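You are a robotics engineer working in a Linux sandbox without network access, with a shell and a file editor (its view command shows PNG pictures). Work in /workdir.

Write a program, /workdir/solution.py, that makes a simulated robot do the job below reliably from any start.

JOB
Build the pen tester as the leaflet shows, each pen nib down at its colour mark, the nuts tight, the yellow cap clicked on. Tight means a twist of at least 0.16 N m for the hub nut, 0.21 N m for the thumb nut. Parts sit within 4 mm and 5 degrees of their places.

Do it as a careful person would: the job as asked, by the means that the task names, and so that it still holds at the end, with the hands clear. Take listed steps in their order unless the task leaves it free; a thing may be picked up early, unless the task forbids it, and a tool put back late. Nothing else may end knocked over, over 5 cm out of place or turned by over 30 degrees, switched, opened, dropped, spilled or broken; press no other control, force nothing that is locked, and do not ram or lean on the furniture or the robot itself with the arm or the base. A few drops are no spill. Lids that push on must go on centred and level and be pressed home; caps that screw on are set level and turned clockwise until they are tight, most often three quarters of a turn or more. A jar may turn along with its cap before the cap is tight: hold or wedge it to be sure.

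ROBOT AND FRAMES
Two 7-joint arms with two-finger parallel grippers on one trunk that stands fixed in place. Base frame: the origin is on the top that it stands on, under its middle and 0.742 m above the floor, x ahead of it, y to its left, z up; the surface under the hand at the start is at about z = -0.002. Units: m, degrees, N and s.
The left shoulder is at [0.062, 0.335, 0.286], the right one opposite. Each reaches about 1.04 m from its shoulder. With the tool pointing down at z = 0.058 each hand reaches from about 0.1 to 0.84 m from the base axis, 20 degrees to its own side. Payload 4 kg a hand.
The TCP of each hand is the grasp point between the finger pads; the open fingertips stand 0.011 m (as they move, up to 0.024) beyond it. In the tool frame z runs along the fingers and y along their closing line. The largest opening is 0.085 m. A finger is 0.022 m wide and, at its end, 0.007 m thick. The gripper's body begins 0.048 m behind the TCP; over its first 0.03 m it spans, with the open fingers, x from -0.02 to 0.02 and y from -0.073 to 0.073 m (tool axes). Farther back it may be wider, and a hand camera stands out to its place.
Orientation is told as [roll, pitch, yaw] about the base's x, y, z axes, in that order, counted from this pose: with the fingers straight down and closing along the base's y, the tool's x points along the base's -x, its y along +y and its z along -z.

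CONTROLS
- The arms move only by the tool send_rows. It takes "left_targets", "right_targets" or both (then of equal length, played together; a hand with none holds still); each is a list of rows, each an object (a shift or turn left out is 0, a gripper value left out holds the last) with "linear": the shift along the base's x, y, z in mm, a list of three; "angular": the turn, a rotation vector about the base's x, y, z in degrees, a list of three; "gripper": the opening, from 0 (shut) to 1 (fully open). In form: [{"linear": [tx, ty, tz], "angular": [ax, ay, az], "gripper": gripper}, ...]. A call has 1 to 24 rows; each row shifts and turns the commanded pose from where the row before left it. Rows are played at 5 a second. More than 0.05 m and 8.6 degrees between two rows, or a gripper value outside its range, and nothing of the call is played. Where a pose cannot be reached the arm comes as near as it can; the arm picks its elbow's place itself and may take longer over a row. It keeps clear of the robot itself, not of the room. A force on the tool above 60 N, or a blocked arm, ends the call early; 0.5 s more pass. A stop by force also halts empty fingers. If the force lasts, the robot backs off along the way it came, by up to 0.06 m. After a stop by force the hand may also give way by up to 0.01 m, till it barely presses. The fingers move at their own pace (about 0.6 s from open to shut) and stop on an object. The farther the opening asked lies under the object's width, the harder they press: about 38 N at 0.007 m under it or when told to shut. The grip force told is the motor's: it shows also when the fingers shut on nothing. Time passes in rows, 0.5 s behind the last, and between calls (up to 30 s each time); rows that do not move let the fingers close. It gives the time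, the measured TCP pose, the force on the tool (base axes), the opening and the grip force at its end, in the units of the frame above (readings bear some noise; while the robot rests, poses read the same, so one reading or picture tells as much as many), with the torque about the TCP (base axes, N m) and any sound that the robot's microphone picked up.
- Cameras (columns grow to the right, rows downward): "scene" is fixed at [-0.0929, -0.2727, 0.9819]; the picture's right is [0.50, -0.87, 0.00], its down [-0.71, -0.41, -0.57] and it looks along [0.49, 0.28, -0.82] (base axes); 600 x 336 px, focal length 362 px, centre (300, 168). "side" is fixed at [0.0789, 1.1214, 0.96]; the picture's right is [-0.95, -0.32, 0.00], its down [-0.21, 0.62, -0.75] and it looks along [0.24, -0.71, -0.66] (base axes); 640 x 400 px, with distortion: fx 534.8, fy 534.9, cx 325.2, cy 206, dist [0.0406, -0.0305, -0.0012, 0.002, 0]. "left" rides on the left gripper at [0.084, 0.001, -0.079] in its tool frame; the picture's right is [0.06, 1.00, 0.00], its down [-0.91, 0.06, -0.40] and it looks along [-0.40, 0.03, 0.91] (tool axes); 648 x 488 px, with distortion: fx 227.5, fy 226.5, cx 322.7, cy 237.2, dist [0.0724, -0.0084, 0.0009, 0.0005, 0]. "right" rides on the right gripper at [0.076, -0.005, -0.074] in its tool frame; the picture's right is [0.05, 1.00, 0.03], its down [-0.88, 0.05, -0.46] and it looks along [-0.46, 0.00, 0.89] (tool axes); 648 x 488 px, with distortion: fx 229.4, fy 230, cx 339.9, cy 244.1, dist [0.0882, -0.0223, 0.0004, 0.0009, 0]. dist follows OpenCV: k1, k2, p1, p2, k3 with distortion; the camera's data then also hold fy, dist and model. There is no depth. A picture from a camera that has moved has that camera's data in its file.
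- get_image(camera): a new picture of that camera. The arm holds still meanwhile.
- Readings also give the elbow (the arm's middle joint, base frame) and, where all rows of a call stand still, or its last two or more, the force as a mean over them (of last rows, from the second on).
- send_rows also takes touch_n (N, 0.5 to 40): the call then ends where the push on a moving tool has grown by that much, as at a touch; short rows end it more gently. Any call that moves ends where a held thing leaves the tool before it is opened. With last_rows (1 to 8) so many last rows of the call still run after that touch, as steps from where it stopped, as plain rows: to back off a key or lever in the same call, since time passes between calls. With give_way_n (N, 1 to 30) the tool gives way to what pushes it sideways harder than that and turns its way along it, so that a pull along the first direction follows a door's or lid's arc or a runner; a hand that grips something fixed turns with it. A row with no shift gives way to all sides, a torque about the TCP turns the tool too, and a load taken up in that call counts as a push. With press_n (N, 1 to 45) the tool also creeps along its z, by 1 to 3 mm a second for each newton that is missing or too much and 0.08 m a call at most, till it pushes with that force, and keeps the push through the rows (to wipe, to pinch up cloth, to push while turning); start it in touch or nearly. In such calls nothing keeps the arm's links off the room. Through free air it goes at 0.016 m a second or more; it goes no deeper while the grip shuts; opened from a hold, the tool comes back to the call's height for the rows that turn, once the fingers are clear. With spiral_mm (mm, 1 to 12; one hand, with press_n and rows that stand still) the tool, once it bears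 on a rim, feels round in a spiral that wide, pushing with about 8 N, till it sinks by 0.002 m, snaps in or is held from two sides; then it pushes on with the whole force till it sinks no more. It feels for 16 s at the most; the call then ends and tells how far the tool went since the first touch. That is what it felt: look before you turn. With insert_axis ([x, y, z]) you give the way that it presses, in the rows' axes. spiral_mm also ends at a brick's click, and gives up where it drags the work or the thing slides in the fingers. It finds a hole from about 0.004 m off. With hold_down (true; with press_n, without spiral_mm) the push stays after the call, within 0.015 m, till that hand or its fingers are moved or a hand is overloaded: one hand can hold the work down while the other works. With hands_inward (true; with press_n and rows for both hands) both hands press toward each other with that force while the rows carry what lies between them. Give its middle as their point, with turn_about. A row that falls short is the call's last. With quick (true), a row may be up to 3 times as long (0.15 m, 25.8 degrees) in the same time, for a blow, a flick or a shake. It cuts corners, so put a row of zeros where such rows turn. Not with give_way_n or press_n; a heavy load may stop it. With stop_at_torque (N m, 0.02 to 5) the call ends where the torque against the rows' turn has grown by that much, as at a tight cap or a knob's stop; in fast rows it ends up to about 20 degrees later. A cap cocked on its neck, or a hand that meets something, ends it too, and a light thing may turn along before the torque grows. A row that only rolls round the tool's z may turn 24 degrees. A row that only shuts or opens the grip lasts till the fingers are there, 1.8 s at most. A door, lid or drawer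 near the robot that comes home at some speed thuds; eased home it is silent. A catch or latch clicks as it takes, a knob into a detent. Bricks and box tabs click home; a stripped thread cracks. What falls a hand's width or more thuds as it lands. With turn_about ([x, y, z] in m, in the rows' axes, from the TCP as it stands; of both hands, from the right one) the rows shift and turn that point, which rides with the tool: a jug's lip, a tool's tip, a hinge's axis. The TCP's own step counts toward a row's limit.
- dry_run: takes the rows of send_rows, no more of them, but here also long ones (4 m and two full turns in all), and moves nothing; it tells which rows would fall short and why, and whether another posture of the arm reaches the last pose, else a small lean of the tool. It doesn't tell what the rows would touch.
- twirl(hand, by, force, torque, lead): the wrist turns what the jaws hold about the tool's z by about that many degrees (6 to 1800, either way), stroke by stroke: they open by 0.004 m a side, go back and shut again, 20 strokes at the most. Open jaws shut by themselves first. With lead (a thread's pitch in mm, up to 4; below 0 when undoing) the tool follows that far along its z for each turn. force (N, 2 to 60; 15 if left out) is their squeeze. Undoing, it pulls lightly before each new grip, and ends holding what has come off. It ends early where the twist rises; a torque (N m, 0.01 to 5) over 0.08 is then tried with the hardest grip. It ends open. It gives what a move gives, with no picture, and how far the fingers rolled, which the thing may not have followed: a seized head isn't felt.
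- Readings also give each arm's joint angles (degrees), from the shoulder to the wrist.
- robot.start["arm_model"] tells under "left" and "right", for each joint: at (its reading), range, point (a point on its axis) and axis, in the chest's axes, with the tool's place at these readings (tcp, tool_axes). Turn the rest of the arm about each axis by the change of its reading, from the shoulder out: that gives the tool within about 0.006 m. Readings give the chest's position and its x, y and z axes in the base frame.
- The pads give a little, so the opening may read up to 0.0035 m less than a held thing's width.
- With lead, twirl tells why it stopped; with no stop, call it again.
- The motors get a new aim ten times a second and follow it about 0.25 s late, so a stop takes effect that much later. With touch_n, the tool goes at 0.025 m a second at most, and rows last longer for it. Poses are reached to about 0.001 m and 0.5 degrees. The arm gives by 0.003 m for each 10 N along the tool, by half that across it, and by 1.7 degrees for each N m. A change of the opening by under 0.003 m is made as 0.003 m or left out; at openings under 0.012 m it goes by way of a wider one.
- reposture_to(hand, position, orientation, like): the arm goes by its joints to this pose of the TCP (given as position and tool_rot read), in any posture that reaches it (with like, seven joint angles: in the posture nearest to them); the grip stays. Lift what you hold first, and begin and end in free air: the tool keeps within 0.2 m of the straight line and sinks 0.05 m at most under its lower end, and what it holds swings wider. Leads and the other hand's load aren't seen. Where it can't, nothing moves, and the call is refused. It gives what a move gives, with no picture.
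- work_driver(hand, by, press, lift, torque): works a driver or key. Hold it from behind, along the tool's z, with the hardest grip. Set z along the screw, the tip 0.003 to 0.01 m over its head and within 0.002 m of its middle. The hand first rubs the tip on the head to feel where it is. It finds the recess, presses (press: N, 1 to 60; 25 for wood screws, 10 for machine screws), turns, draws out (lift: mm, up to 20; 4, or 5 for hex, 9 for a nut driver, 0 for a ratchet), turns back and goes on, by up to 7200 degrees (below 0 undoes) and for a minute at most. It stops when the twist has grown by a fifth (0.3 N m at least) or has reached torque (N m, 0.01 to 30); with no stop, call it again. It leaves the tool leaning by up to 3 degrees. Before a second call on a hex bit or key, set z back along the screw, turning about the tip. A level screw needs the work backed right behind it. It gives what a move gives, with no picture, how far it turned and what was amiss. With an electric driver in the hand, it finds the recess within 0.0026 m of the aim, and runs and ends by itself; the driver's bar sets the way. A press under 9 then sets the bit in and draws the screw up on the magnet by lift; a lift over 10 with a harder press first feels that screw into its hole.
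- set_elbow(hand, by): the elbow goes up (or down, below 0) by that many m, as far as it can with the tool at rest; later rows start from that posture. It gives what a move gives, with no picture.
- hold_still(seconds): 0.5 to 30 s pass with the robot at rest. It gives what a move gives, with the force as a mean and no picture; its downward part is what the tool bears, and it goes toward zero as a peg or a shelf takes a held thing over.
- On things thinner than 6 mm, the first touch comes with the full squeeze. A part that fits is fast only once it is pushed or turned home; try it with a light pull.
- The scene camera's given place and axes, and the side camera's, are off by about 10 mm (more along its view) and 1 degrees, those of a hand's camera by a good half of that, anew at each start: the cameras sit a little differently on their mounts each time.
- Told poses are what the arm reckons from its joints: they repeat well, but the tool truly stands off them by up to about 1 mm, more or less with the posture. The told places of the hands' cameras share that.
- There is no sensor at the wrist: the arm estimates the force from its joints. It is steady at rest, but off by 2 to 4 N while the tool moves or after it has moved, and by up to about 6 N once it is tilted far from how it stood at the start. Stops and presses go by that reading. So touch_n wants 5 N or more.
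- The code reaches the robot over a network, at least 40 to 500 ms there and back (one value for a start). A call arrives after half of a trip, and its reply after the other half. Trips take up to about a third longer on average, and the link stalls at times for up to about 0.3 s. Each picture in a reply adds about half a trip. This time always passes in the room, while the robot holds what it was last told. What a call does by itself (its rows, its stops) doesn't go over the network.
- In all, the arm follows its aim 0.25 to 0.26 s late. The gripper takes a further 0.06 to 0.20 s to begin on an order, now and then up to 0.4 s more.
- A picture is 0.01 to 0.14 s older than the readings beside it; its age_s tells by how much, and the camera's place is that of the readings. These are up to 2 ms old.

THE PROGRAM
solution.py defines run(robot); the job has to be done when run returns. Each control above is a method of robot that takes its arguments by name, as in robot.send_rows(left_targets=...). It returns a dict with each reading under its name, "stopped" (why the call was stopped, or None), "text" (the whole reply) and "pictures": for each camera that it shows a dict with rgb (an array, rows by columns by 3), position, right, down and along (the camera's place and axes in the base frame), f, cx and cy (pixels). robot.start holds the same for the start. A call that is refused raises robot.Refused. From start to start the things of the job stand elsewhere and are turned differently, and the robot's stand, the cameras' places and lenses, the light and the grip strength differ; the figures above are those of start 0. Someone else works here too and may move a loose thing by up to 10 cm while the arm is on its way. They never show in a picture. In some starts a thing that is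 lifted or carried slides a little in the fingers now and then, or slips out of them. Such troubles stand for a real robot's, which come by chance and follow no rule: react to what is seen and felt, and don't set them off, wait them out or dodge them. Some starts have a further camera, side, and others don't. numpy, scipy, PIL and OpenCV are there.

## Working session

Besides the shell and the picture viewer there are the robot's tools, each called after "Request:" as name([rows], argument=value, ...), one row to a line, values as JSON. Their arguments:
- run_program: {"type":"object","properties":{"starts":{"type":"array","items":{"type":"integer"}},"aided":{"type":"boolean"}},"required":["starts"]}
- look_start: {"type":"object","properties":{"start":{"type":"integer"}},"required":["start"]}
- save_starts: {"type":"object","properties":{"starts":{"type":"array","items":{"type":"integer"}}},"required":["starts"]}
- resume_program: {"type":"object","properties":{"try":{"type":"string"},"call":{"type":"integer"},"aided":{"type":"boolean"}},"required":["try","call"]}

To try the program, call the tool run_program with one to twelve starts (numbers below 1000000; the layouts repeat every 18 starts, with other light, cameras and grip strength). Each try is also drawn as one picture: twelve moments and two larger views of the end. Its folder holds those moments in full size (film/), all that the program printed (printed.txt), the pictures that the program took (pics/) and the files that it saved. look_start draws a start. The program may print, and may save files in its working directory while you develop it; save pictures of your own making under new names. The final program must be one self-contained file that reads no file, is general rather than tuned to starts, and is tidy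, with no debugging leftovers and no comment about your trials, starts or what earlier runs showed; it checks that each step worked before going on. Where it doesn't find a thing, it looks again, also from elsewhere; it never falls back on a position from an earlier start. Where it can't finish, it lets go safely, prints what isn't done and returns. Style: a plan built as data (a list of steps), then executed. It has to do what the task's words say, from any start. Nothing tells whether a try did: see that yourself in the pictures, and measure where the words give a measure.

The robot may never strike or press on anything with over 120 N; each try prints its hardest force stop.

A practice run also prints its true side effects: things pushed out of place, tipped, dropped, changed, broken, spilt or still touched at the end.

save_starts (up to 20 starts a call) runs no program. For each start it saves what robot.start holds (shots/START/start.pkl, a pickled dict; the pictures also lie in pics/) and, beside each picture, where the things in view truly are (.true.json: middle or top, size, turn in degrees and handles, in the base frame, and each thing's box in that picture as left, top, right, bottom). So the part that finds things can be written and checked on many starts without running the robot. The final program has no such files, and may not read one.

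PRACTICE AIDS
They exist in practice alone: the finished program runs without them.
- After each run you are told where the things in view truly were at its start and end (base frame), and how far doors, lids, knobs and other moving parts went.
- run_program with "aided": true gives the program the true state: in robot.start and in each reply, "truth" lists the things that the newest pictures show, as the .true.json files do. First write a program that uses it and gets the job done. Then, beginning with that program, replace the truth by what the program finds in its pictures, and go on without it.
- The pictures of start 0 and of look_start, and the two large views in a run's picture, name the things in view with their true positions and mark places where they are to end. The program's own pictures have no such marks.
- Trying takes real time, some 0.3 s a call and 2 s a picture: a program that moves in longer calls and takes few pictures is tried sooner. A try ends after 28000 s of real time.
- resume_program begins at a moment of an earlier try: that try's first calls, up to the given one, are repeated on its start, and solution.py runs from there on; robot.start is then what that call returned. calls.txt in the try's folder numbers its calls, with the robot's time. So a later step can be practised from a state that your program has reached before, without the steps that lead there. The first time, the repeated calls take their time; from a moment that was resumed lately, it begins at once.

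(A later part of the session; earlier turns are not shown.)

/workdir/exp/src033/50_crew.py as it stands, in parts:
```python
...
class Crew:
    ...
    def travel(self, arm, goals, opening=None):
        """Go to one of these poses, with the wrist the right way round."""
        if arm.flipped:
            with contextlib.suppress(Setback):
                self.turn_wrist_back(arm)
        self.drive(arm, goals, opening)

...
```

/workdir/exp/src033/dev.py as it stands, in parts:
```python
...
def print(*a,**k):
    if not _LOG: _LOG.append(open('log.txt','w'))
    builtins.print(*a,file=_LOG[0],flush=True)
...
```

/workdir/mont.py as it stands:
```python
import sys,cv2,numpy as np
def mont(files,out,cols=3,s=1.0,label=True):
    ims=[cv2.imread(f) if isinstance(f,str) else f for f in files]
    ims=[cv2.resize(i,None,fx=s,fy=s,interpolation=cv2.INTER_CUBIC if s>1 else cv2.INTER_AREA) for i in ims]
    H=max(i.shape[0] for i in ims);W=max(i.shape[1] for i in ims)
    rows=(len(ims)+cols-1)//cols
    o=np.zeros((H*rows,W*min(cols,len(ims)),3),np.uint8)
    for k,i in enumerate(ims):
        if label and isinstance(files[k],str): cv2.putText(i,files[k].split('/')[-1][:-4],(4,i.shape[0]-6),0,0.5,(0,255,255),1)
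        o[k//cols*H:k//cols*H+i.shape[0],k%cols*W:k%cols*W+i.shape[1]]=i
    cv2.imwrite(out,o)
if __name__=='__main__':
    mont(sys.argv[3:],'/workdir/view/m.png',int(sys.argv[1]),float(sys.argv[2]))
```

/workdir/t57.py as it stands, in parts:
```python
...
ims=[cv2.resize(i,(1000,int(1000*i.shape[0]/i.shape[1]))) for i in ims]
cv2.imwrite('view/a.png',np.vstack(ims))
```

Request:
run_program(starts=[113,114,115,116,117,118,119,120,121])

```text
start 113: the program ran to its end; ended at 2288 s after 969 calls; force stops 0; side effects: none; picture: runs/035_start113/film.png
truly, at the start (base frame, m): drive wheel middle [0.045, -0.098, 0.013], turned 20.0 degrees; thrust bearing middle [0.362, -0.127, 0.006], turned 1.0 degrees; test plate middle [0.244, 0.419, 0.012], turned -53.0 degrees; pillar middle [0.465, -0.176, 0.038], turned 146.0 degrees; pillar middle [0.412, -0.333, 0.038], turned -152.0 degrees; pen bridge middle [0.197, -0.263, 0.006], turned -85.0 degrees; guide bush middle [-0.001, 0.459, 0.017], turned -16.0 degrees; test pen middle [0.393, 0.415, 0.076], turned -85.0 degrees; pen weight middle [0.222, 0.554, 0.012], turned 88.0 degrees; guide bush middle [0.448, 0.029, 0.017], turned 100.0 degrees; test pen middle [0.398, 0.358, 0.076], turned -85.0 degrees; pen weight middle [0.327, -0.235, 0.012], turned 117.0 degrees; guide bush middle [0.153, 0.146, 0.017], turned -125.0 degrees; test pen middle [0.388, 0.472, 0.076], turned -85.0 degrees; pen weight middle [0.128, 0.217, 0.012], turned -48.0 degrees; shaft cap middle [0.267, -0.217, 0.008], turned -99.0 degrees
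truly, at the end (base frame, m): drive wheel middle [0.243, -0.007, 0.049], turned -4.0 degrees; thrust bearing middle [0.307, 0.088, 0.042], turned 26.0 degrees; test plate middle [0.307, 0.088, 0.061], turned -129.0 degrees; pillar middle [0.295, 0.217, 0.075], turned -150.0 degrees; pillar middle [0.319, -0.041, 0.075], turned -88.0 degrees; pen bridge middle [0.308, 0.088, 0.12], turned -85.0 degrees; guide bush middle [0.301, 0.168, 0.119], turned -36.0 degrees; test pen middle [0.3, 0.168, 0.126], turned -90.0 degrees; pen weight middle [0.299, 0.167, 0.195], turned -38.0 degrees; guide bush middle [0.313, 0.027, 0.119], turned 130.0 degrees; test pen middle [0.303, 0.128, 0.126], turned -112.0 degrees; pen weight middle [0.302, 0.127, 0.195], turned 91.0 degrees; guide bush middle [0.304, 0.129, 0.119], turned -161.0 degrees; test pen middle [0.313, 0.026, 0.126], turned 71.0 degrees; pen weight middle [0.311, 0.025, 0.195], turned -83.0 degrees; shaft cap middle [0.243, -0.007, 0.072], turned -89.0 degrees
fit wheel at the shaft: the wheel slipped out of the fingers
fit hub nut at the spindle: the hub nut slipped out of the fingers
fit bush at the red mark: the bush slipped out of the fingers
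fit green pen at the green mark: the pen slipped out of the fingers
The pen tester is built.

start 114: the program ran to its end; ended at 1531 s after 709 calls; force stops 0; side effects: none; picture: runs/035_start114/film.png
truly, at the start (base frame, m): drive wheel middle [0.541, -0.032, 0.008], turned -72.0 degrees; thrust bearing middle [0.453, -0.158, 0.001], turned -9.0 degrees; test plate middle [0.07, 0.523, 0.007], turned 6.0 degrees; pillar middle [0.359, -0.099, 0.032], turned 14.0 degrees; pillar middle [0.409, -0.247, 0.032], turned 112.0 degrees; pen bridge middle [0.156, 0.01, 0.001], turned -108.0 degrees; guide bush middle [0.277, 0.057, 0.012], turned 48.0 degrees; test pen middle [0.502, 0.587, 0.066], turned -95.0 degrees; pen weight middle [0.37, 0.739, 0.007], turned 127.0 degrees; guide bush middle [0.295, 0.669, 0.012], turned 115.0 degrees; test pen middle [0.497, 0.534, 0.066], turned -95.0 degrees; pen weight middle [0.454, 0.103, 0.007], turned 115.0 degrees; guide bush middle [0.224, 0.386, 0.012], turned -180.0 degrees; test pen middle [0.507, 0.639, 0.066], turned -95.0 degrees; pen weight middle [0.363, -0.206, 0.007], turned -94.0 degrees; shaft cap middle [0.265, 0.422, 0.003], turned 93.0 degrees
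truly, at the end (base frame, m): drive wheel middle [0.283, 0.203, 0.042], turned -67.0 degrees; thrust bearing middle [0.357, 0.28, 0.035], turned 47.0 degrees; test plate middle [0.357, 0.279, 0.052], turned -79.0 degrees; pillar middle [0.368, 0.399, 0.065], turned 129.0 degrees; pillar middle [0.346, 0.16, 0.065], turned -178.0 degrees; pen bridge middle [0.357, 0.279, 0.107], turned -95.0 degrees; guide bush middle [0.36, 0.317, 0.106], turned 72.0 degrees; test pen middle [0.364, 0.353, 0.112], turned -132.0 degrees; pen weight middle [0.36, 0.32, 0.176], turned 81.0 degrees; guide bush middle [0.364, 0.353, 0.106], turned 127.0 degrees; test pen middle [0.36, 0.318, 0.112], turned -107.0 degrees; pen weight middle [0.35, 0.223, 0.176], turned 121.0 degrees; guide bush middle [0.351, 0.223, 0.106], turned 153.0 degrees; test pen middle [0.351, 0.223, 0.112], turned -104.0 degrees; pen weight middle [0.365, 0.351, 0.176], turned -48.0 degrees; shaft cap middle [0.283, 0.204, 0.063], turned 29.0 degrees
fit pillar at the right stud: the pillar slipped out of the fingers
The pen tester is built.

start 115: the program ran to its end; ended at 1672 s after 733 calls; force stops 0; side effects: none; picture: runs/035_start115/film.png
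truly, at the start (base frame, m): drive wheel middle [0.468, 0.088, 0.013], turned 165.0 degrees; thrust bearing middle [0.206, -0.445, 0.005], turned -178.0 degrees; test plate middle [0.26, 0.309, 0.012], turned 93.0 degrees; pillar middle [0.516, -0.18, 0.038], turned 33.0 degrees; pillar middle [0.426, -0.202, 0.038], turned -30.0 degrees; pen bridge middle [0.095, -0.205, 0.005], turned -12.0 degrees; guide bush middle [0.461, 0.161, 0.017], turned 136.0 degrees; test pen middle [0.447, 0.354, 0.076], turned -92.0 degrees; pen weight middle [0.581, 0.382, 0.012], turned -114.0 degrees; guide bush middle [0.08, 0.509, 0.017], turned -129.0 degrees; test pen middle [0.445, 0.296, 0.076], turned -92.0 degrees; pen weight middle [0.464, -0.099, 0.012], turned 49.0 degrees; guide bush middle [0.105, 0.017, 0.017], turned -124.0 degrees; test pen middle [0.449, 0.411, 0.076], turned -92.0 degrees; pen weight middle [0.426, -0.454, 0.012], turned 159.0 degrees; shaft cap middle [0.402, -0.303, 0.007], turned 154.0 degrees
truly, at the end (base frame, m): drive wheel middle [0.248, -0.049, 0.049], turned -166.0 degrees; thrust bearing middle [0.324, 0.038, 0.042], turned -118.0 degrees; test plate middle [0.324, 0.039, 0.061], turned 111.0 degrees; pillar middle [0.32, -0.092, 0.075], turned -29.0 degrees; pillar middle [0.327, 0.169, 0.075], turned 30.0 degrees; pen bridge middle [0.323, 0.039, 0.12], turned -91.0 degrees; guide bush middle [0.322, -0.023, 0.119], turned 85.0 degrees; test pen middle [0.326, 0.12, 0.126], turned -92.0 degrees; pen weight middle [0.323, 0.083, 0.195], turned 155.0 degrees; guide bush middle [0.326, 0.12, 0.119], turned 59.0 degrees; test pen middle [0.324, 0.082, 0.126], turned -135.0 degrees; pen weight middle [0.32, -0.024, 0.195], turned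 18.0 degrees; guide bush middle [0.324, 0.081, 0.119], turned -117.0 degrees; test pen middle [0.321, -0.023, 0.126], turned -164.0 degrees; pen weight middle [0.327, 0.119, 0.195], turned -92.0 degrees; shaft cap middle [0.248, -0.049, 0.072], turned -107.0 degrees
fit bearing at the spindle: the fingers did not get hold of the bearing
fit cap at the shaft: the cap is the other way round
The pen tester is built.

start 116: the program ran to its end; ended at 1491 s after 729 calls; force stops 0; side effects: none; picture: runs/035_start116/film.png
truly, at the start (base frame, m): drive wheel middle [0.172, 0.766, 0.008], turned -82.0 degrees; thrust bearing middle [0.495, 0.062, 0.001], turned -91.0 degrees; test plate middle [0.095, 0.584, 0.007], turned -142.0 degrees; pillar middle [0.319, -0.04, 0.033], turned -81.0 degrees; pillar middle [0.399, -0.147, 0.033], turned 150.0 degrees; pen bridge middle [0.22, -0.019, 0.001], turned -79.0 degrees; guide bush middle [0.287, 0.65, 0.012], turned -166.0 degrees; test pen middle [0.364, 0.633, 0.07], turned -84.0 degrees; pen weight middle [0.253, 0.098, 0.007], turned 93.0 degrees; guide bush middle [0.292, 0.488, 0.012], turned 163.0 degrees; test pen middle [0.373, 0.577, 0.07], turned -84.0 degrees; pen weight middle [0.167, 0.16, 0.007], turned -164.0 degrees; guide bush middle [0.06, -0.07, 0.012], turned -142.0 degrees; test pen middle [0.358, 0.689, 0.07], turned -84.0 degrees; pen weight middle [0.358, 0.078, 0.007], turned -124.0 degrees; shaft cap middle [0.118, -0.013, 0.003], turned 54.0 degrees
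truly, at the end (base frame, m): drive wheel middle [0.22, 0.209, 0.043], turned -157.0 degrees; thrust bearing middle [0.283, 0.304, 0.036], turned -45.0 degrees; test plate middle [0.283, 0.303, 0.055], turned 133.0 degrees; pillar middle [0.27, 0.431, 0.068], turned 64.0 degrees; pillar middle [0.295, 0.176, 0.068], turned 117.0 degrees; pen bridge middle [0.283, 0.303, 0.113], turned -84.0 degrees; guide bush middle [0.279, 0.344, 0.112], turned 92.0 degrees; test pen middle [0.275, 0.381, 0.119], turned -130.0 degrees; pen weight middle [0.28, 0.346, 0.187], turned 49.0 degrees; guide bush middle [0.288, 0.243, 0.112], turned 98.0 degrees; test pen middle [0.279, 0.344, 0.119], turned -119.0 degrees; pen weight middle [0.286, 0.244, 0.187], turned 152.0 degrees; guide bush middle [0.275, 0.382, 0.112], turned 17.0 degrees; test pen middle [0.288, 0.243, 0.119], turned -121.0 degrees; pen weight middle [0.274, 0.38, 0.187], turned -18.0 degrees; shaft cap middle [0.22, 0.209, 0.066], turned 49.0 degrees
The pen tester is built.

start 117: the program ran to its end; ended at 1447 s after 715 calls; force stops 0; side effects: none; picture: runs/035_start117/film.png
truly, at the start (base frame, m): drive wheel middle [0.797, 0.64, 0.01], turned 153.0 degrees; thrust bearing middle [0.19, -0.053, 0.003], turned 109.0 degrees; test plate middle [0.482, 0.53, 0.009], turned -16.0 degrees; pillar middle [0.295, -0.064, 0.036], turned 121.0 degrees; pillar middle [0.336, -0.239, 0.036], turned -125.0 degrees; pen bridge middle [0.219, 0.186, 0.003], turned -126.0 degrees; guide bush middle [0.37, 0.042, 0.015], turned -19.0 degrees; test pen middle [0.765, 0.362, 0.074], turned -136.0 degrees; pen weight middle [0.41, -0.021, 0.009], turned -76.0 degrees; guide bush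 middle [0.217, -0.121, 0.015], turned -147.0 degrees; test pen middle [0.724, 0.322, 0.074], turned -136.0 degrees; pen weight middle [0.28, -0.008, 0.009], turned 169.0 degrees; guide bush middle [0.797, 0.491, 0.015], turned -84.0 degrees; test pen middle [0.807, 0.403, 0.074], turned -136.0 degrees; pen weight middle [0.109, -0.165, 0.009], turned 161.0 degrees; shaft cap middle [0.633, 0.41, 0.005], turned 136.0 degrees
truly, at the end (base frame, m): drive wheel middle [0.339, 0.213, 0.047], turned -1.0 degrees; thrust bearing middle [0.455, 0.223, 0.04], turned -147.0 degrees; test plate middle [0.455, 0.223, 0.059], turned -82.0 degrees; pillar middle [0.549, 0.314, 0.073], turned -165.0 degrees; pillar middle [0.362, 0.132, 0.073], turned -121.0 degrees; pen bridge middle [0.455, 0.223, 0.118], turned -136.0 degrees; guide bush middle [0.411, 0.179, 0.117], turned -16.0 degrees; test pen middle [0.514, 0.279, 0.124], turned -90.0 degrees; pen weight middle [0.413, 0.178, 0.195], turned -53.0 degrees; guide bush middle [0.486, 0.252, 0.117], turned -133.0 degrees; test pen middle [0.486, 0.252, 0.124], turned -103.0 degrees; pen weight middle [0.487, 0.253, 0.195], turned -178.0 degrees; guide bush middle [0.514, 0.28, 0.117], turned 149.0 degrees; test pen middle [0.411, 0.179, 0.124], turned 118.0 degrees; pen weight middle [0.514, 0.278, 0.195], turned -145.0 degrees; shaft cap middle [0.339, 0.213, 0.07], turned 140.0 degrees
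fit bush at the red mark: the fingers did not get hold of the bush
fit green pen at the green mark: the green pen is no longer where it was
The pen tester is built.

start 118: the program ran to its end; ended at 1649 s after 811 calls; force stops 0; side effects: none; picture: runs/035_start118/film.png
truly, at the start (base frame, m): drive wheel middle [0.184, 0.382, 0.009], turned 140.0 degrees; thrust bearing middle [0.439, -0.316, 0.002], turned 172.0 degrees; test plate middle [0.241, 0.208, 0.008], turned 117.0 degrees; pillar middle [0.398, -0.374, 0.032], turned -135.0 degrees; pillar middle [0.399, -0.281, 0.032], turned 113.0 degrees; pen bridge middle [0.134, -0.537, 0.002], turned 105.0 degrees; guide bush middle [0.259, -0.34, 0.013], turned 168.0 degrees; test pen middle [0.447, 0.225, 0.066], turned -91.0 degrees; pen weight middle [0.332, -0.444, 0.008], turned -113.0 degrees; guide bush middle [0.188, 0.004, 0.013], turned -176.0 degrees; test pen middle [0.446, 0.173, 0.066], turned -91.0 degrees; pen weight middle [0.613, 0.271, 0.008], turned -101.0 degrees; guide bush middle [0.315, 0.352, 0.013], turned -95.0 degrees; test pen middle [0.448, 0.279, 0.066], turned -91.0 degrees; pen weight middle [0.468, -0.009, 0.008], turned -117.0 degrees; shaft cap middle [0.335, -0.364, 0.004], turned -125.0 degrees
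truly, at the end (base frame, m): drive wheel middle [0.258, -0.17, 0.042], turned 179.0 degrees; thrust bearing middle [0.326, -0.091, 0.035], turned -179.0 degrees; test plate middle [0.326, -0.091, 0.052], turned 84.0 degrees; pillar middle [0.323, -0.209, 0.065], turned -76.0 degrees; pillar middle [0.328, 0.026, 0.065], turned 152.0 degrees; pen bridge middle [0.326, -0.091, 0.105], turned -91.0 degrees; guide bush middle [0.327, -0.053, 0.104], turned 124.0 degrees; test pen middle [0.328, -0.018, 0.111], turned -142.0 degrees; pen weight middle [0.328, -0.052, 0.173], turned -25.0 degrees; guide bush middle [0.324, -0.146, 0.104], turned 120.0 degrees; pen weight middle [0.329, -0.018, 0.173], turned 167.0 degrees; guide bush middle [0.328, -0.018, 0.104], turned 173.0 degrees; test pen middle [0.324, -0.147, 0.111], turned -106.0 degrees; pen weight middle [0.326, -0.148, 0.173], turned -148.0 degrees; shaft cap middle [0.258, -0.17, 0.062], turned -152.0 degrees; hub nut middle [0.326, -0.091, 0.07], turned 156.0 degrees
fit cap at the shaft: the fingers did not get hold of the cap
The pen tester is built.

start 119: the program ran to its end; ended at 1717 s after 748 calls; force stops 0; side effects: none; picture: runs/035_start119/film.png
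truly, at the start (base frame, m): drive wheel middle [0.175, -0.184, 0.009], turned 165.0 degrees; thrust bearing middle [0.208, -0.551, 0.002], turned -46.0 degrees; test plate middle [0.176, 0.131, 0.008], turned -88.0 degrees; pillar middle [0.617, -0.396, 0.035], turned -64.0 degrees; pillar middle [0.369, -0.641, 0.035], turned 135.0 degrees; pen bridge middle [0.283, -0.505, 0.002], turned -81.0 degrees; guide bush middle [0.347, -0.362, 0.013], turned 119.0 degrees; test pen middle [0.425, 0.17, 0.074], turned -82.0 degrees; pen weight middle [0.467, -0.525, 0.008], turned 39.0 degrees; guide bush middle [0.125, -0.036, 0.013], turned 10.0 degrees; test pen middle [0.432, 0.112, 0.074], turned -82.0 degrees; pen weight middle [0.169, -0.293, 0.008], turned -28.0 degrees; guide bush middle [0.308, 0.327, 0.013], turned -91.0 degrees; test pen middle [0.417, 0.228, 0.074], turned -82.0 degrees; pen weight middle [0.343, 0.07, 0.008], turned 3.0 degrees; shaft cap middle [0.403, -0.341, 0.004], turned -29.0 degrees
truly, at the end (base frame, m): drive wheel middle [0.289, -0.262, 0.046], turned -158.0 degrees; thrust bearing middle [0.351, -0.162, 0.039], turned 1.0 degrees; test plate middle [0.351, -0.162, 0.058], turned -119.0 degrees; pillar middle [0.334, -0.029, 0.073], turned -56.0 degrees; pillar middle [0.368, -0.294, 0.073], turned 163.0 degrees; pen bridge middle [0.351, -0.161, 0.119], turned -83.0 degrees; guide bush middle [0.36, -0.224, 0.118], turned 127.0 degrees; test pen middle [0.341, -0.08, 0.125], turned -136.0 degrees; pen weight middle [0.341, -0.081, 0.196], turned 116.0 degrees; guide bush middle [0.346, -0.119, 0.118], turned -1.0 degrees; test pen middle [0.346, -0.119, 0.125], turned -86.0 degrees; pen weight middle [0.346, -0.117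, 0.196], turned -20.0 degrees; guide bush middle [0.341, -0.079, 0.118], turned -52.0 degrees; test pen middle [0.36, -0.224, 0.125], turned -125.0 degrees; pen weight middle [0.361, -0.222, 0.196], turned -40.0 degrees; shaft cap middle [0.289, -0.262, 0.07], turned 28.0 degrees
The pen tester is built.

start 120: the program ran to its end; ended at 1805 s after 783 calls; force stops 0; side effects: none; picture: runs/035_start120/film.png
truly, at the start (base frame, m): drive wheel middle [0.352, 0.566, 0.011], turned 179.0 degrees; thrust bearing middle [0.501, -0.13, 0.004], turned 2.0 degrees; test plate middle [0.268, 0.289, 0.01], turned 115.0 degrees; pillar middle [0.398, -0.288, 0.034], turned -111.0 degrees; pillar middle [0.501, -0.4, 0.034], turned -3.0 degrees; pen bridge middle [0.152, -0.01, 0.004], turned 96.0 degrees; guide bush middle [0.415, -0.144, 0.014], turned 3.0 degrees; test pen middle [0.398, 0.379, 0.068], turned -80.0 degrees; pen weight middle [0.156, -0.243, 0.01], turned -99.0 degrees; guide bush middle [0.472, 0.482, 0.014], turned 141.0 degrees; test pen middle [0.407, 0.328, 0.068], turned -80.0 degrees; pen weight middle [0.385, -0.393, 0.01], turned -42.0 degrees; test pen middle [0.389, 0.43, 0.068], turned -80.0 degrees; pen weight middle [0.19, 0.419, 0.01], turned 65.0 degrees; shaft cap middle [0.189, -0.317, 0.006], turned -47.0 degrees; hub nut middle [0.236, -0.488, 0.005], turned -155.0 degrees
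truly, at the end (base frame, m): drive wheel middle [0.288, -0.046, 0.044], turned 70.0 degrees; test plate middle [0.34, 0.045, 0.054], turned 95.0 degrees; pillar middle [0.32, 0.162, 0.067], turned -81.0 degrees; pillar middle [0.36, -0.071, 0.067], turned 37.0 degrees; pen bridge middle [0.34, 0.046, 0.108], turned -80.0 degrees; guide bush middle [0.349, -0.009, 0.107], turned 47.0 degrees; test pen middle [0.328, 0.118, 0.113], turned -109.0 degrees; pen weight middle [0.347, -0.011, 0.177], turned -69.0 degrees; guide bush middle [0.328, 0.118, 0.107], turned 82.0 degrees; test pen middle [0.333, 0.084, 0.113], turned -152.0 degrees; pen weight middle [0.328, 0.116, 0.177], turned 98.0 degrees; guide bush middle [0.334, 0.083, 0.107], turned 5.0 degrees; test pen middle [0.349, -0.01, 0.113], turned -160.0 degrees; pen weight middle [0.332, 0.085, 0.177], turned 85.0 degrees; shaft cap middle [0.289, -0.046, 0.064], turned -67.0 degrees; hub nut middle [0.34, 0.045, 0.073], turned -107.0 degrees
The pen tester is built.

start 121: the program ran to its end; ended at 1476 s after 787 calls; force stops 0; side effects: none; picture: runs/035_start121/film.png
truly, at the start (base frame, m): drive wheel middle [0.424, -0.256, 0.007], turned -152.0 degrees; thrust bearing middle [0.483, -0.098, 0.0], turned -89.0 degrees; test plate middle [0.39, 0.534, 0.006], turned 1.0 degrees; pillar middle [0.264, 0.077, 0.03], turned -150.0 degrees; pillar middle [0.18, 0.066, 0.03], turned 51.0 degrees; pen bridge middle [0.131, 0.23, 0.0], turned 81.0 degrees; guide bush middle [0.22, -0.071, 0.01], turned -96.0 degrees; test pen middle [0.518, 0.523, 0.064], turned -104.0 degrees; pen weight middle [0.208, 0.594, 0.006], turned -121.0 degrees; guide bush middle [0.319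, -0.083, 0.01], turned -48.0 degrees; test pen middle [0.505, 0.472, 0.064], turned -104.0 degrees; pen weight middle [0.471, -0.041, 0.006], turned 139.0 degrees; guide bush middle [0.468, 0.393, 0.01], turned -132.0 degrees; test pen middle [0.53, 0.574, 0.064], turned -104.0 degrees; pen weight middle [0.241, -0.015, 0.006], turned -1.0 degrees; shaft cap middle [0.52, 0.664, 0.002], turned 139.0 degrees
truly, at the end (base frame, m): drive wheel middle [0.243, 0.177, 0.04], turned -115.0 degrees; thrust bearing middle [0.327, 0.24, 0.033], turned -23.0 degrees; test plate middle [0.328, 0.24, 0.05], turned -120.0 degrees; pillar middle [0.356, 0.356, 0.063], turned -45.0 degrees; pillar middle [0.299, 0.125, 0.063], turned 24.0 degrees; pen bridge middle [0.328, 0.24, 0.105], turned -104.0 degrees; guide bush middle [0.346, 0.312, 0.104], turned 30.0 degrees; test pen middle [0.346, 0.312, 0.11], turned -160.0 degrees; pen weight middle [0.345, 0.313, 0.173], turned -125.0 degrees; guide bush middle [0.337, 0.277, 0.104], turned -33.0 degrees; test pen middle [0.338, 0.277, 0.11], turned -110.0 degrees; pen weight middle [0.339, 0.276, 0.173], turned 151.0 degrees; guide bush middle [0.315, 0.186, 0.104], turned 152.0 degrees; test pen middle [0.314, 0.186, 0.11], turned -110.0 degrees; pen weight middle [0.314, 0.187, 0.173], turned 56.0 degrees; shaft cap middle [0.243, 0.177, 0.061], turned 36.0 degrees
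fit plate at the spindle: the plate is no longer where it was
The pen tester is built.
```

```bash
cd /workdir && cat > endv.py <<'E'
import cv2,numpy as np,glob,sys,re
from mont import mont
ims=[]
for d in sorted(glob.glob(f'runs/{sys.argv[1]}_start*')):
    P=sorted([p for p in glob.glob(d+'/pics/*.png') if 'left' in p or 'right' in p],key=lambda p:int(p.split('/')[-1].split('_')[0]))
    a=cv2.imread(sorted(glob.glob(d+'/film/*.png'))[-1])
    h=cv2.cvtColor(cv2.GaussianBlur(a,(0,0),1),cv2.COLOR_BGR2HSV)
    m=((h[...,0]>92)&(h[...,0]<112)&(h[...,1]>110)&(h[...,2]>45)).astype(np.float32)
    y,x=np.unravel_index(cv2.GaussianBlur(m,(0,0),30).argmax(),m.shape)
    x=int(np.clip(x,80,560)); y=int(np.clip(y-15,75,325))
    c=cv2.resize(a[y-75:y+75,x-80:x+80],None,fx=3.3,fy=3.3,interpolation=cv2.INTER_CUBIC)
    cv2.putText(c,d.split('start')[-1],(5,22),0,0.8,(0,0,255),2); ims.append(c)
mont(ims,'view/a.png',3 if len(ims)<10 else 4,1.0)
E
python3 endv.py 035
```

```text
(no output)
```

View /workdir/view/a.png

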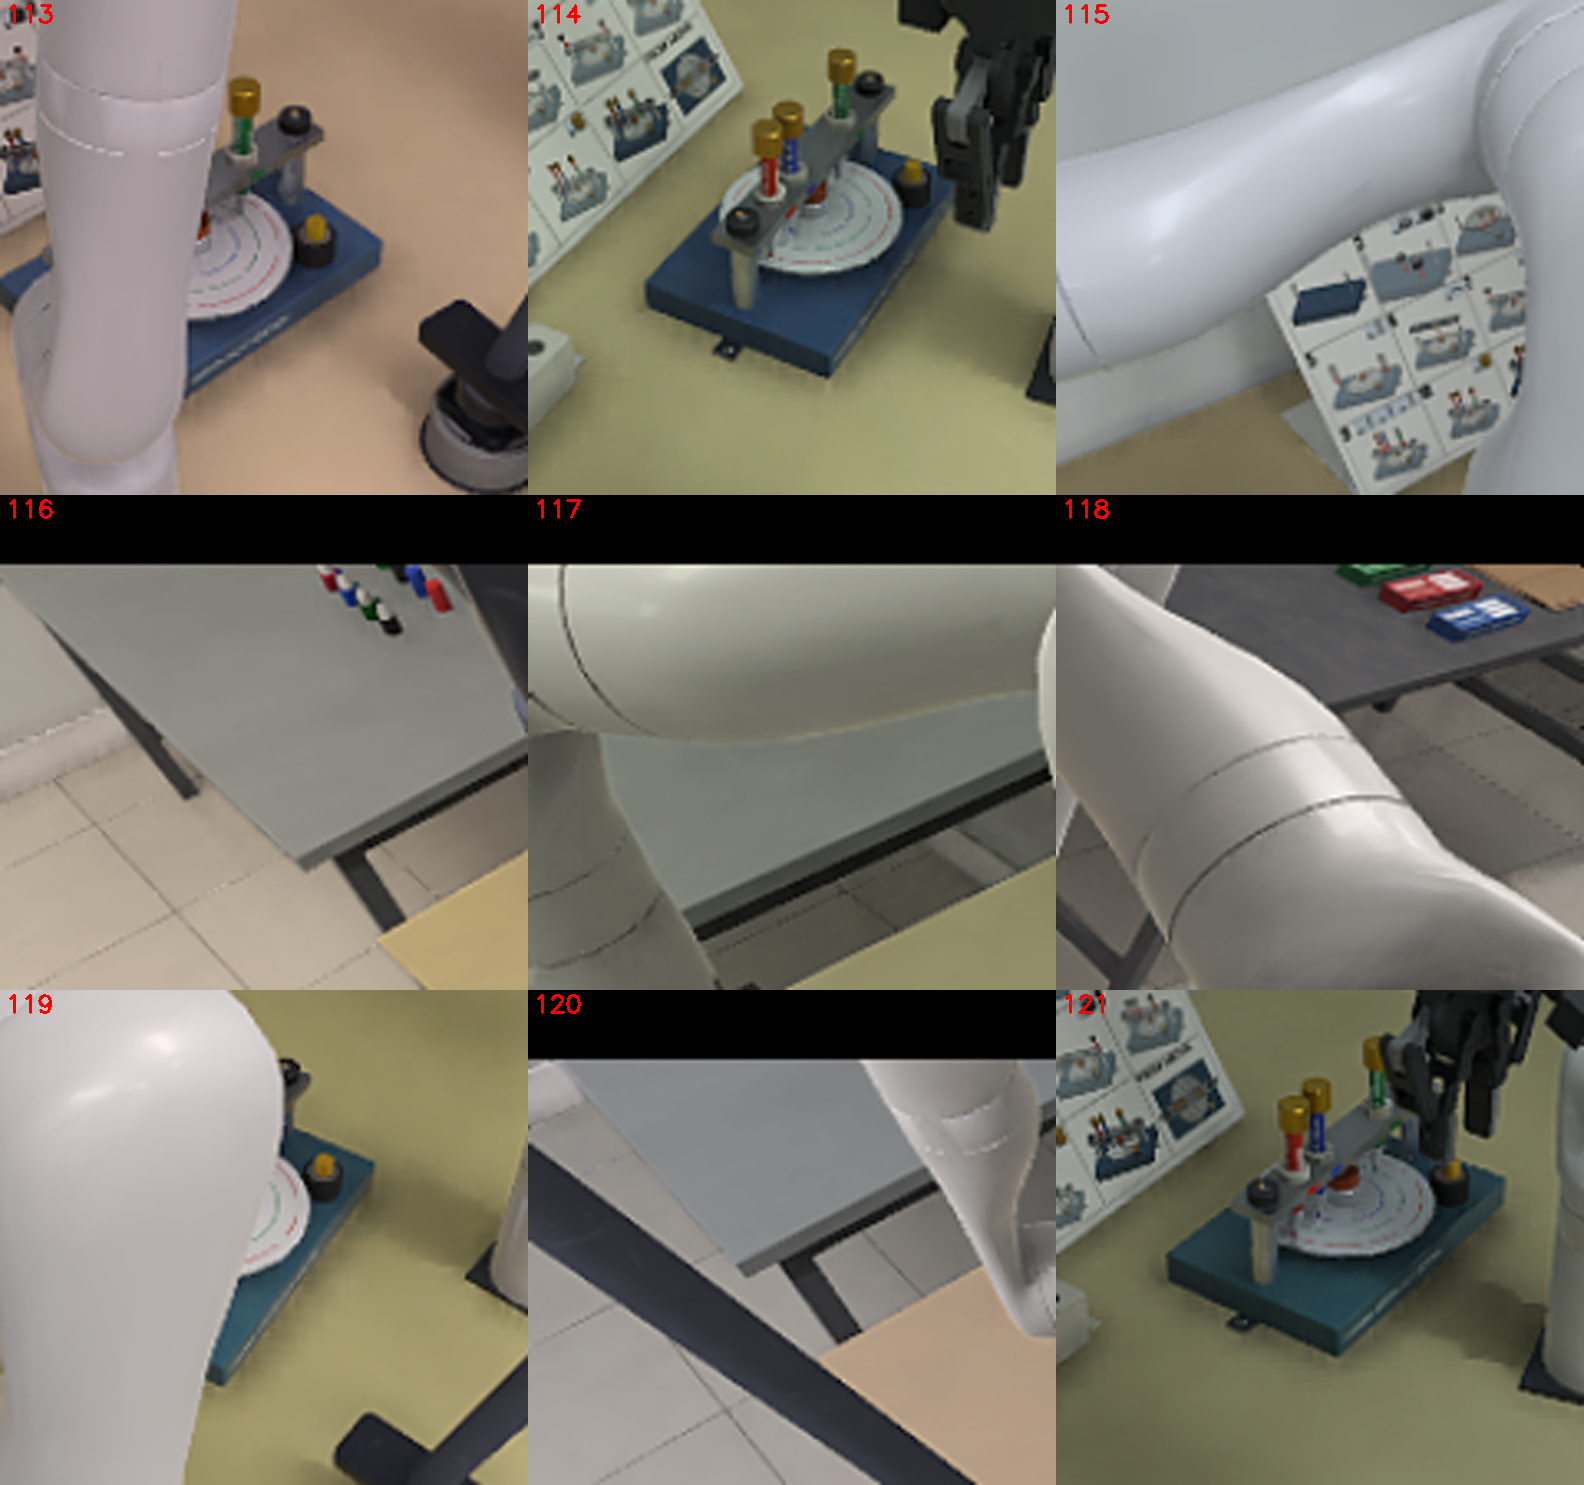

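```bash
cd /workdir && cat > endv.py <<'E'
import cv2,numpy as np,glob,sys,re
from mont import mont
ims=[]
for d in sorted(glob.glob(f'runs/{sys.argv[1]}_start*')):
    P=sorted([p for p in glob.glob(d+'/pics/*.png') if 'left' in p or 'right' in p],key=lambda p:int(p.split('/')[-1].split('_')[0]))
    c=cv2.imread(P[int(sys.argv[2]) if len(sys.argv)>2 else -1])[:400].copy()
    cv2.putText(c,d.split('start')[-1],(5,22),0,0.8,(0,0,255),2); ims.append(c)
mont(ims,'view/a.png',3,1.0)
E
python3 endv.py 035
```

```text
(no output)
```

View /workdir/view/a.png

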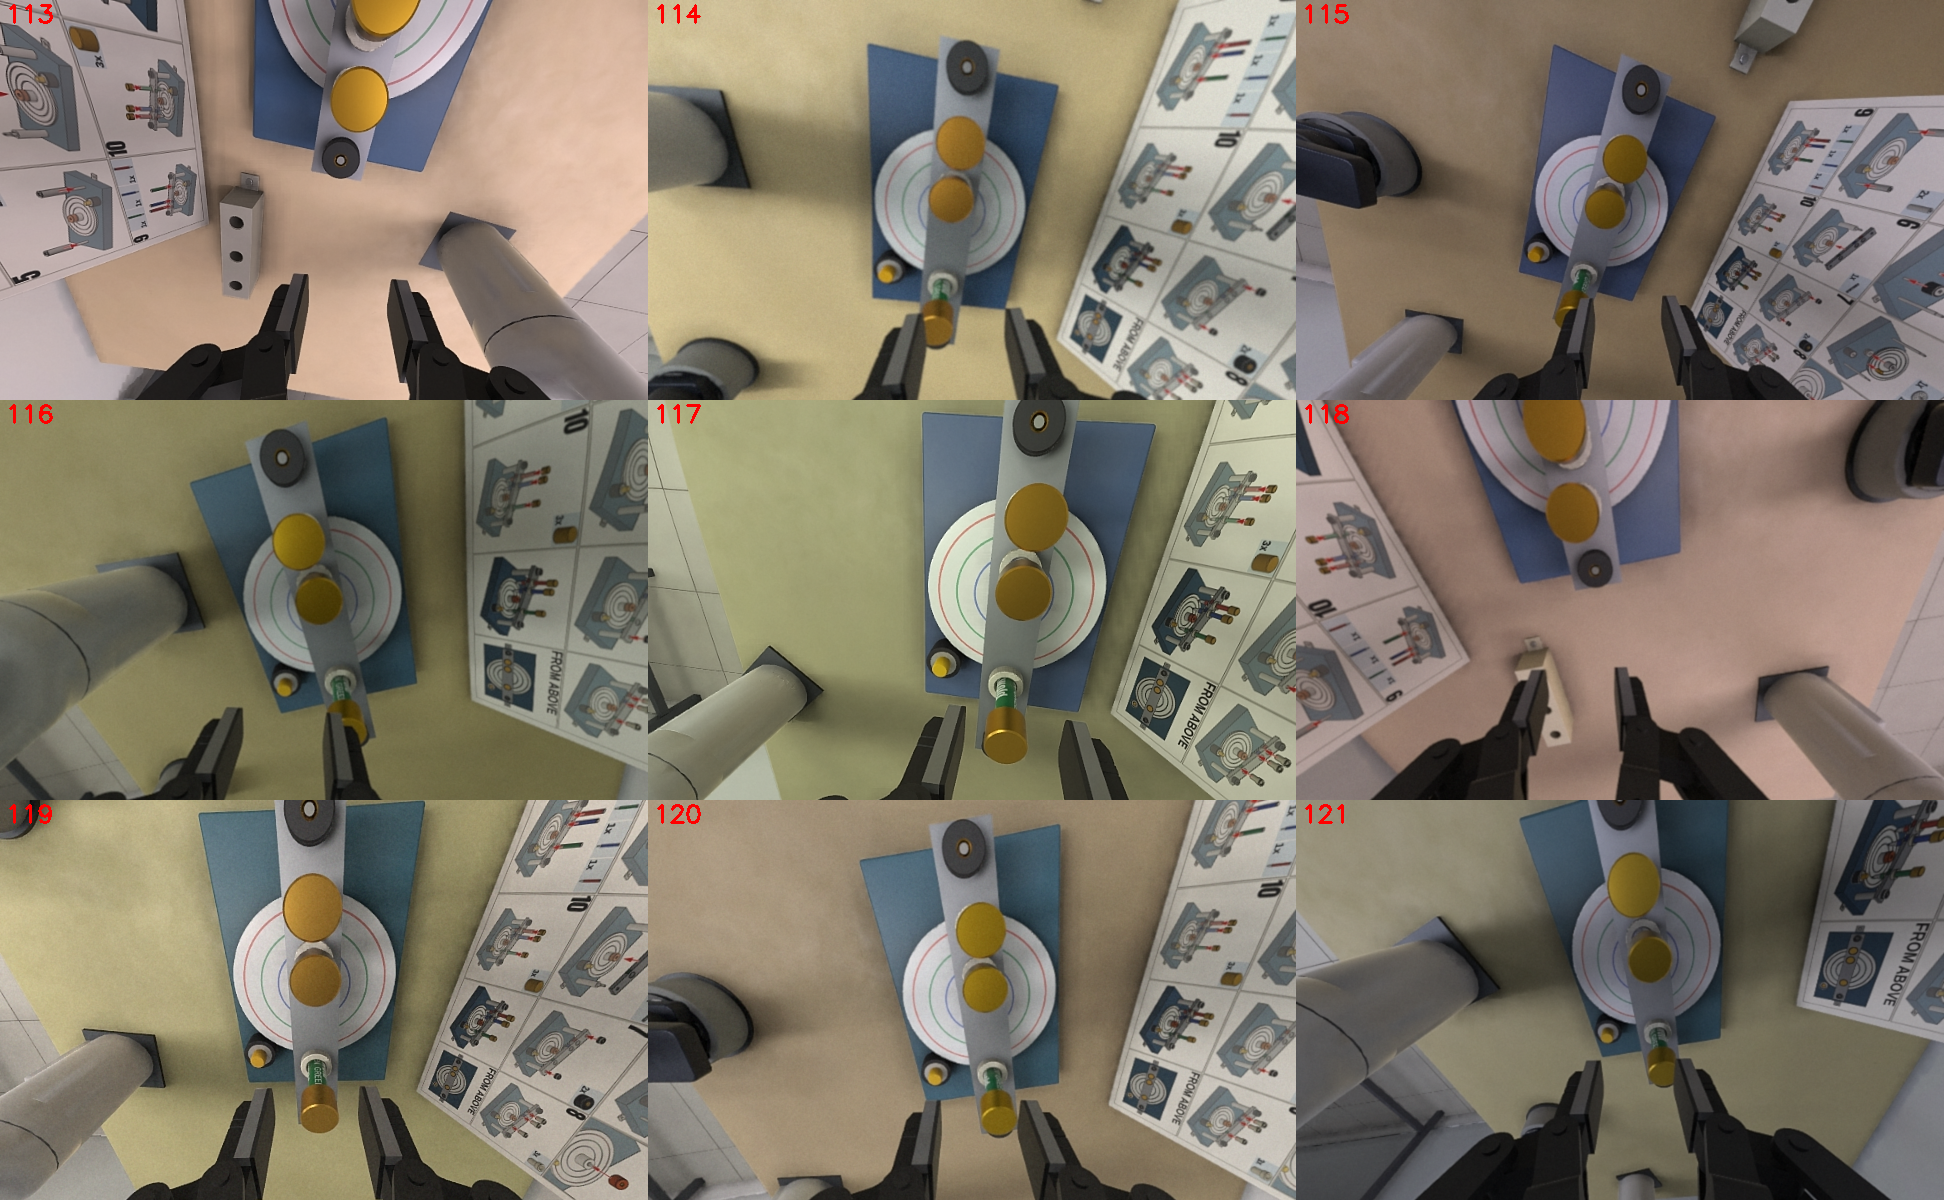

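```bash
cd /workdir && cat > endc.py <<'E'
import cv2,numpy as np,glob,sys,re
from mont import mont
ims=[]
for d in sorted(glob.glob(f'runs/{sys.argv[1]}_start*')):
    P=sorted([p for p in glob.glob(d+'/pics/*.png') if 'left' in p or 'right' in p],key=lambda p:int(p.split('/')[-1].split('_')[0]))
    row=[cv2.imread(P[k])[40:440,190:470] for k in (-8,-2)]
    c=np.concatenate(row,1).copy()
    c=(255*(c/255.)**0.75).astype(np.uint8)
    cv2.putText(c,d.split('start')[-1],(5,22),0,0.8,(0,0,255),2); c[:,-4:]=255; ims.append(c)
mont(ims,'view/a.png',3,1.1)
E
python3 endc.py 035
```

```text
(no output)
```

View /workdir/view/a.png

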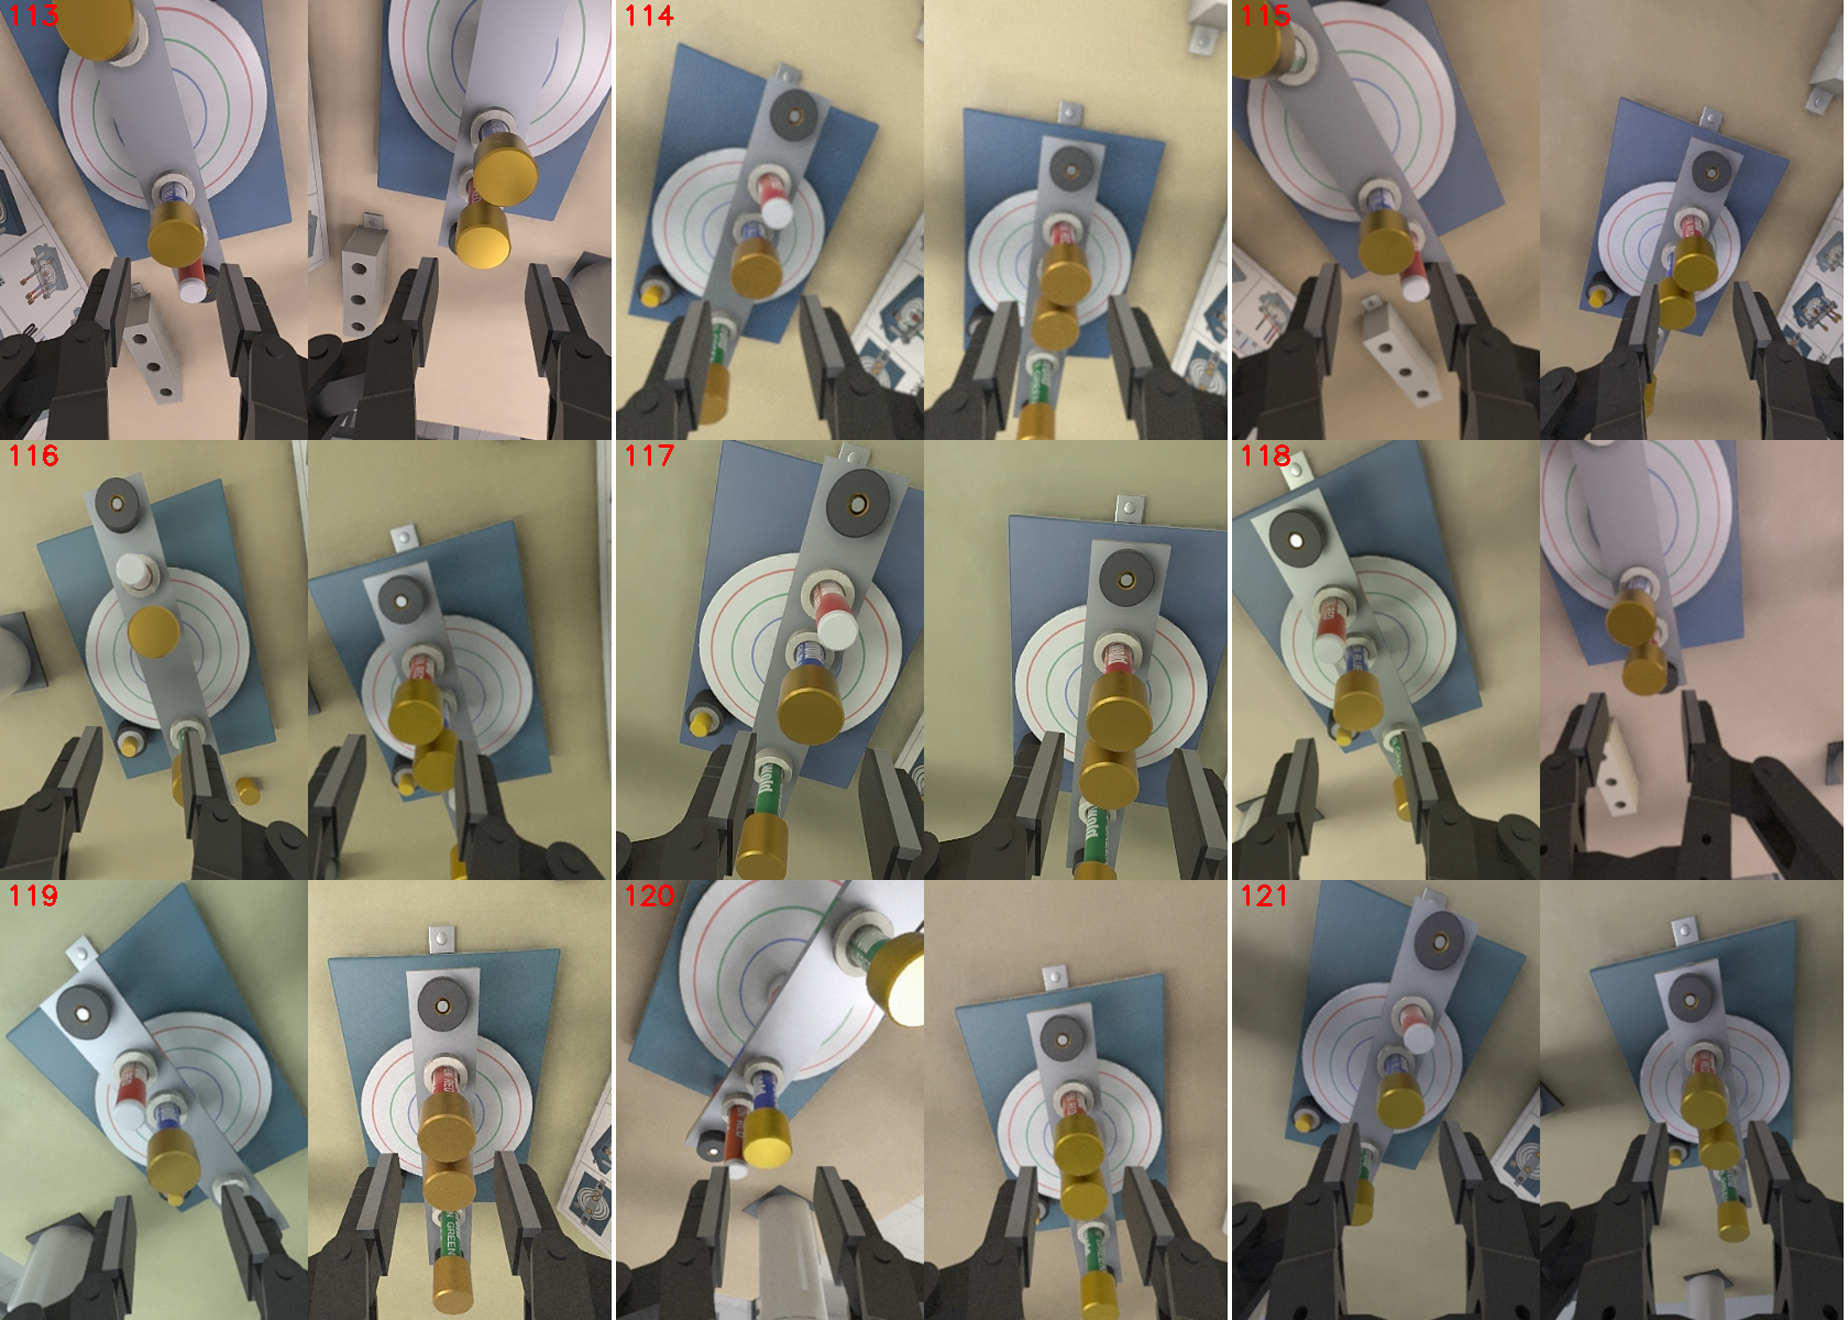

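```bash
cd /workdir && python3 - <<'E'
import glob,json,numpy as np,cv2
from mont import mont
# find picture pairs taken from nearly the same low camera place (a repeated pick)
for s in (115,117,118):
    d=f'runs/035_start{s}'
    C=[l.split() for l in open(d+'/calls.txt')]
    P=sorted([p for p in glob.glob(d+'/pics/*.png') if not p.split('/')[-1].startswith('000')],key=lambda p:int(p.split('/')[-1].split('_')[0]))
    G=[k for k,c in enumerate(C) if c[3]=='get_image']
    print(s,len(G),len(P))
    # a failed pick: picture, descend, (close), open, back, travel.., picture, then a run of search pictures
    out=[]
    for n,(a,b) in enumerate(zip(G,G[1:])):
        if n>40 and 4<=b-a<=8 and n+6<len(G) and max(np.diff(G[n+1:n+6]))<=4: out.append((a+1,P[n].split('/')[-1][:-4],b-a))
    print(out)
E
```

```text
115 171 171
[(180, '217_right', 5)]
117 171 171
[(550, '604_left', 6), (573, '627_left', 6), (581, '635_left', 4)]
118 171 171
[(168, '203_right', 6)]
```

```bash
cd /workdir && python3 - <<'E'
import glob,json,numpy as np,cv2
from mont import mont
F=[]
for s,name in ((115,None),(117,'604_left'),(118,'203_right')):
    d=f'runs/035_start{s}'
    C=[l.split() for l in open(d+'/calls.txt')]
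    P=sorted([p for p in glob.glob(d+'/pics/*.png') if not p.split('/')[-1].startswith('000')],key=lambda p:int(p.split('/')[-1].split('_')[0]))
    G=[k for k,c in enumerate(C) if c[3]=='get_image']
    if name: n=[p.split('/')[-1][:-4] for p in P].index(name)
    else:
        Z=[json.load(open(p[:-4]+'.json'))['position'][2] for p in P]
        n=next(k for k,z in enumerate(Z) if z<0.16); print(G[n]+1,[ (c[0],c[1],c[3][:3]) for c in C[G[n]:G[n]+8]])
    F+=P[n-1:n+3]
mont(F,'view/a.png',4,0.7)
E
```

```text
110 [('110', '288.7', 'get'), ('111', '290.6', 'sen'), ('112', '290.9', 'get'), ('113', '293.7', 'sen'), ('114', '294.9', 'sen'), ('115', '296.5', 'sen'), ('116', '299.3', 'sen'), ('117', '301.8', 'sen')]
```

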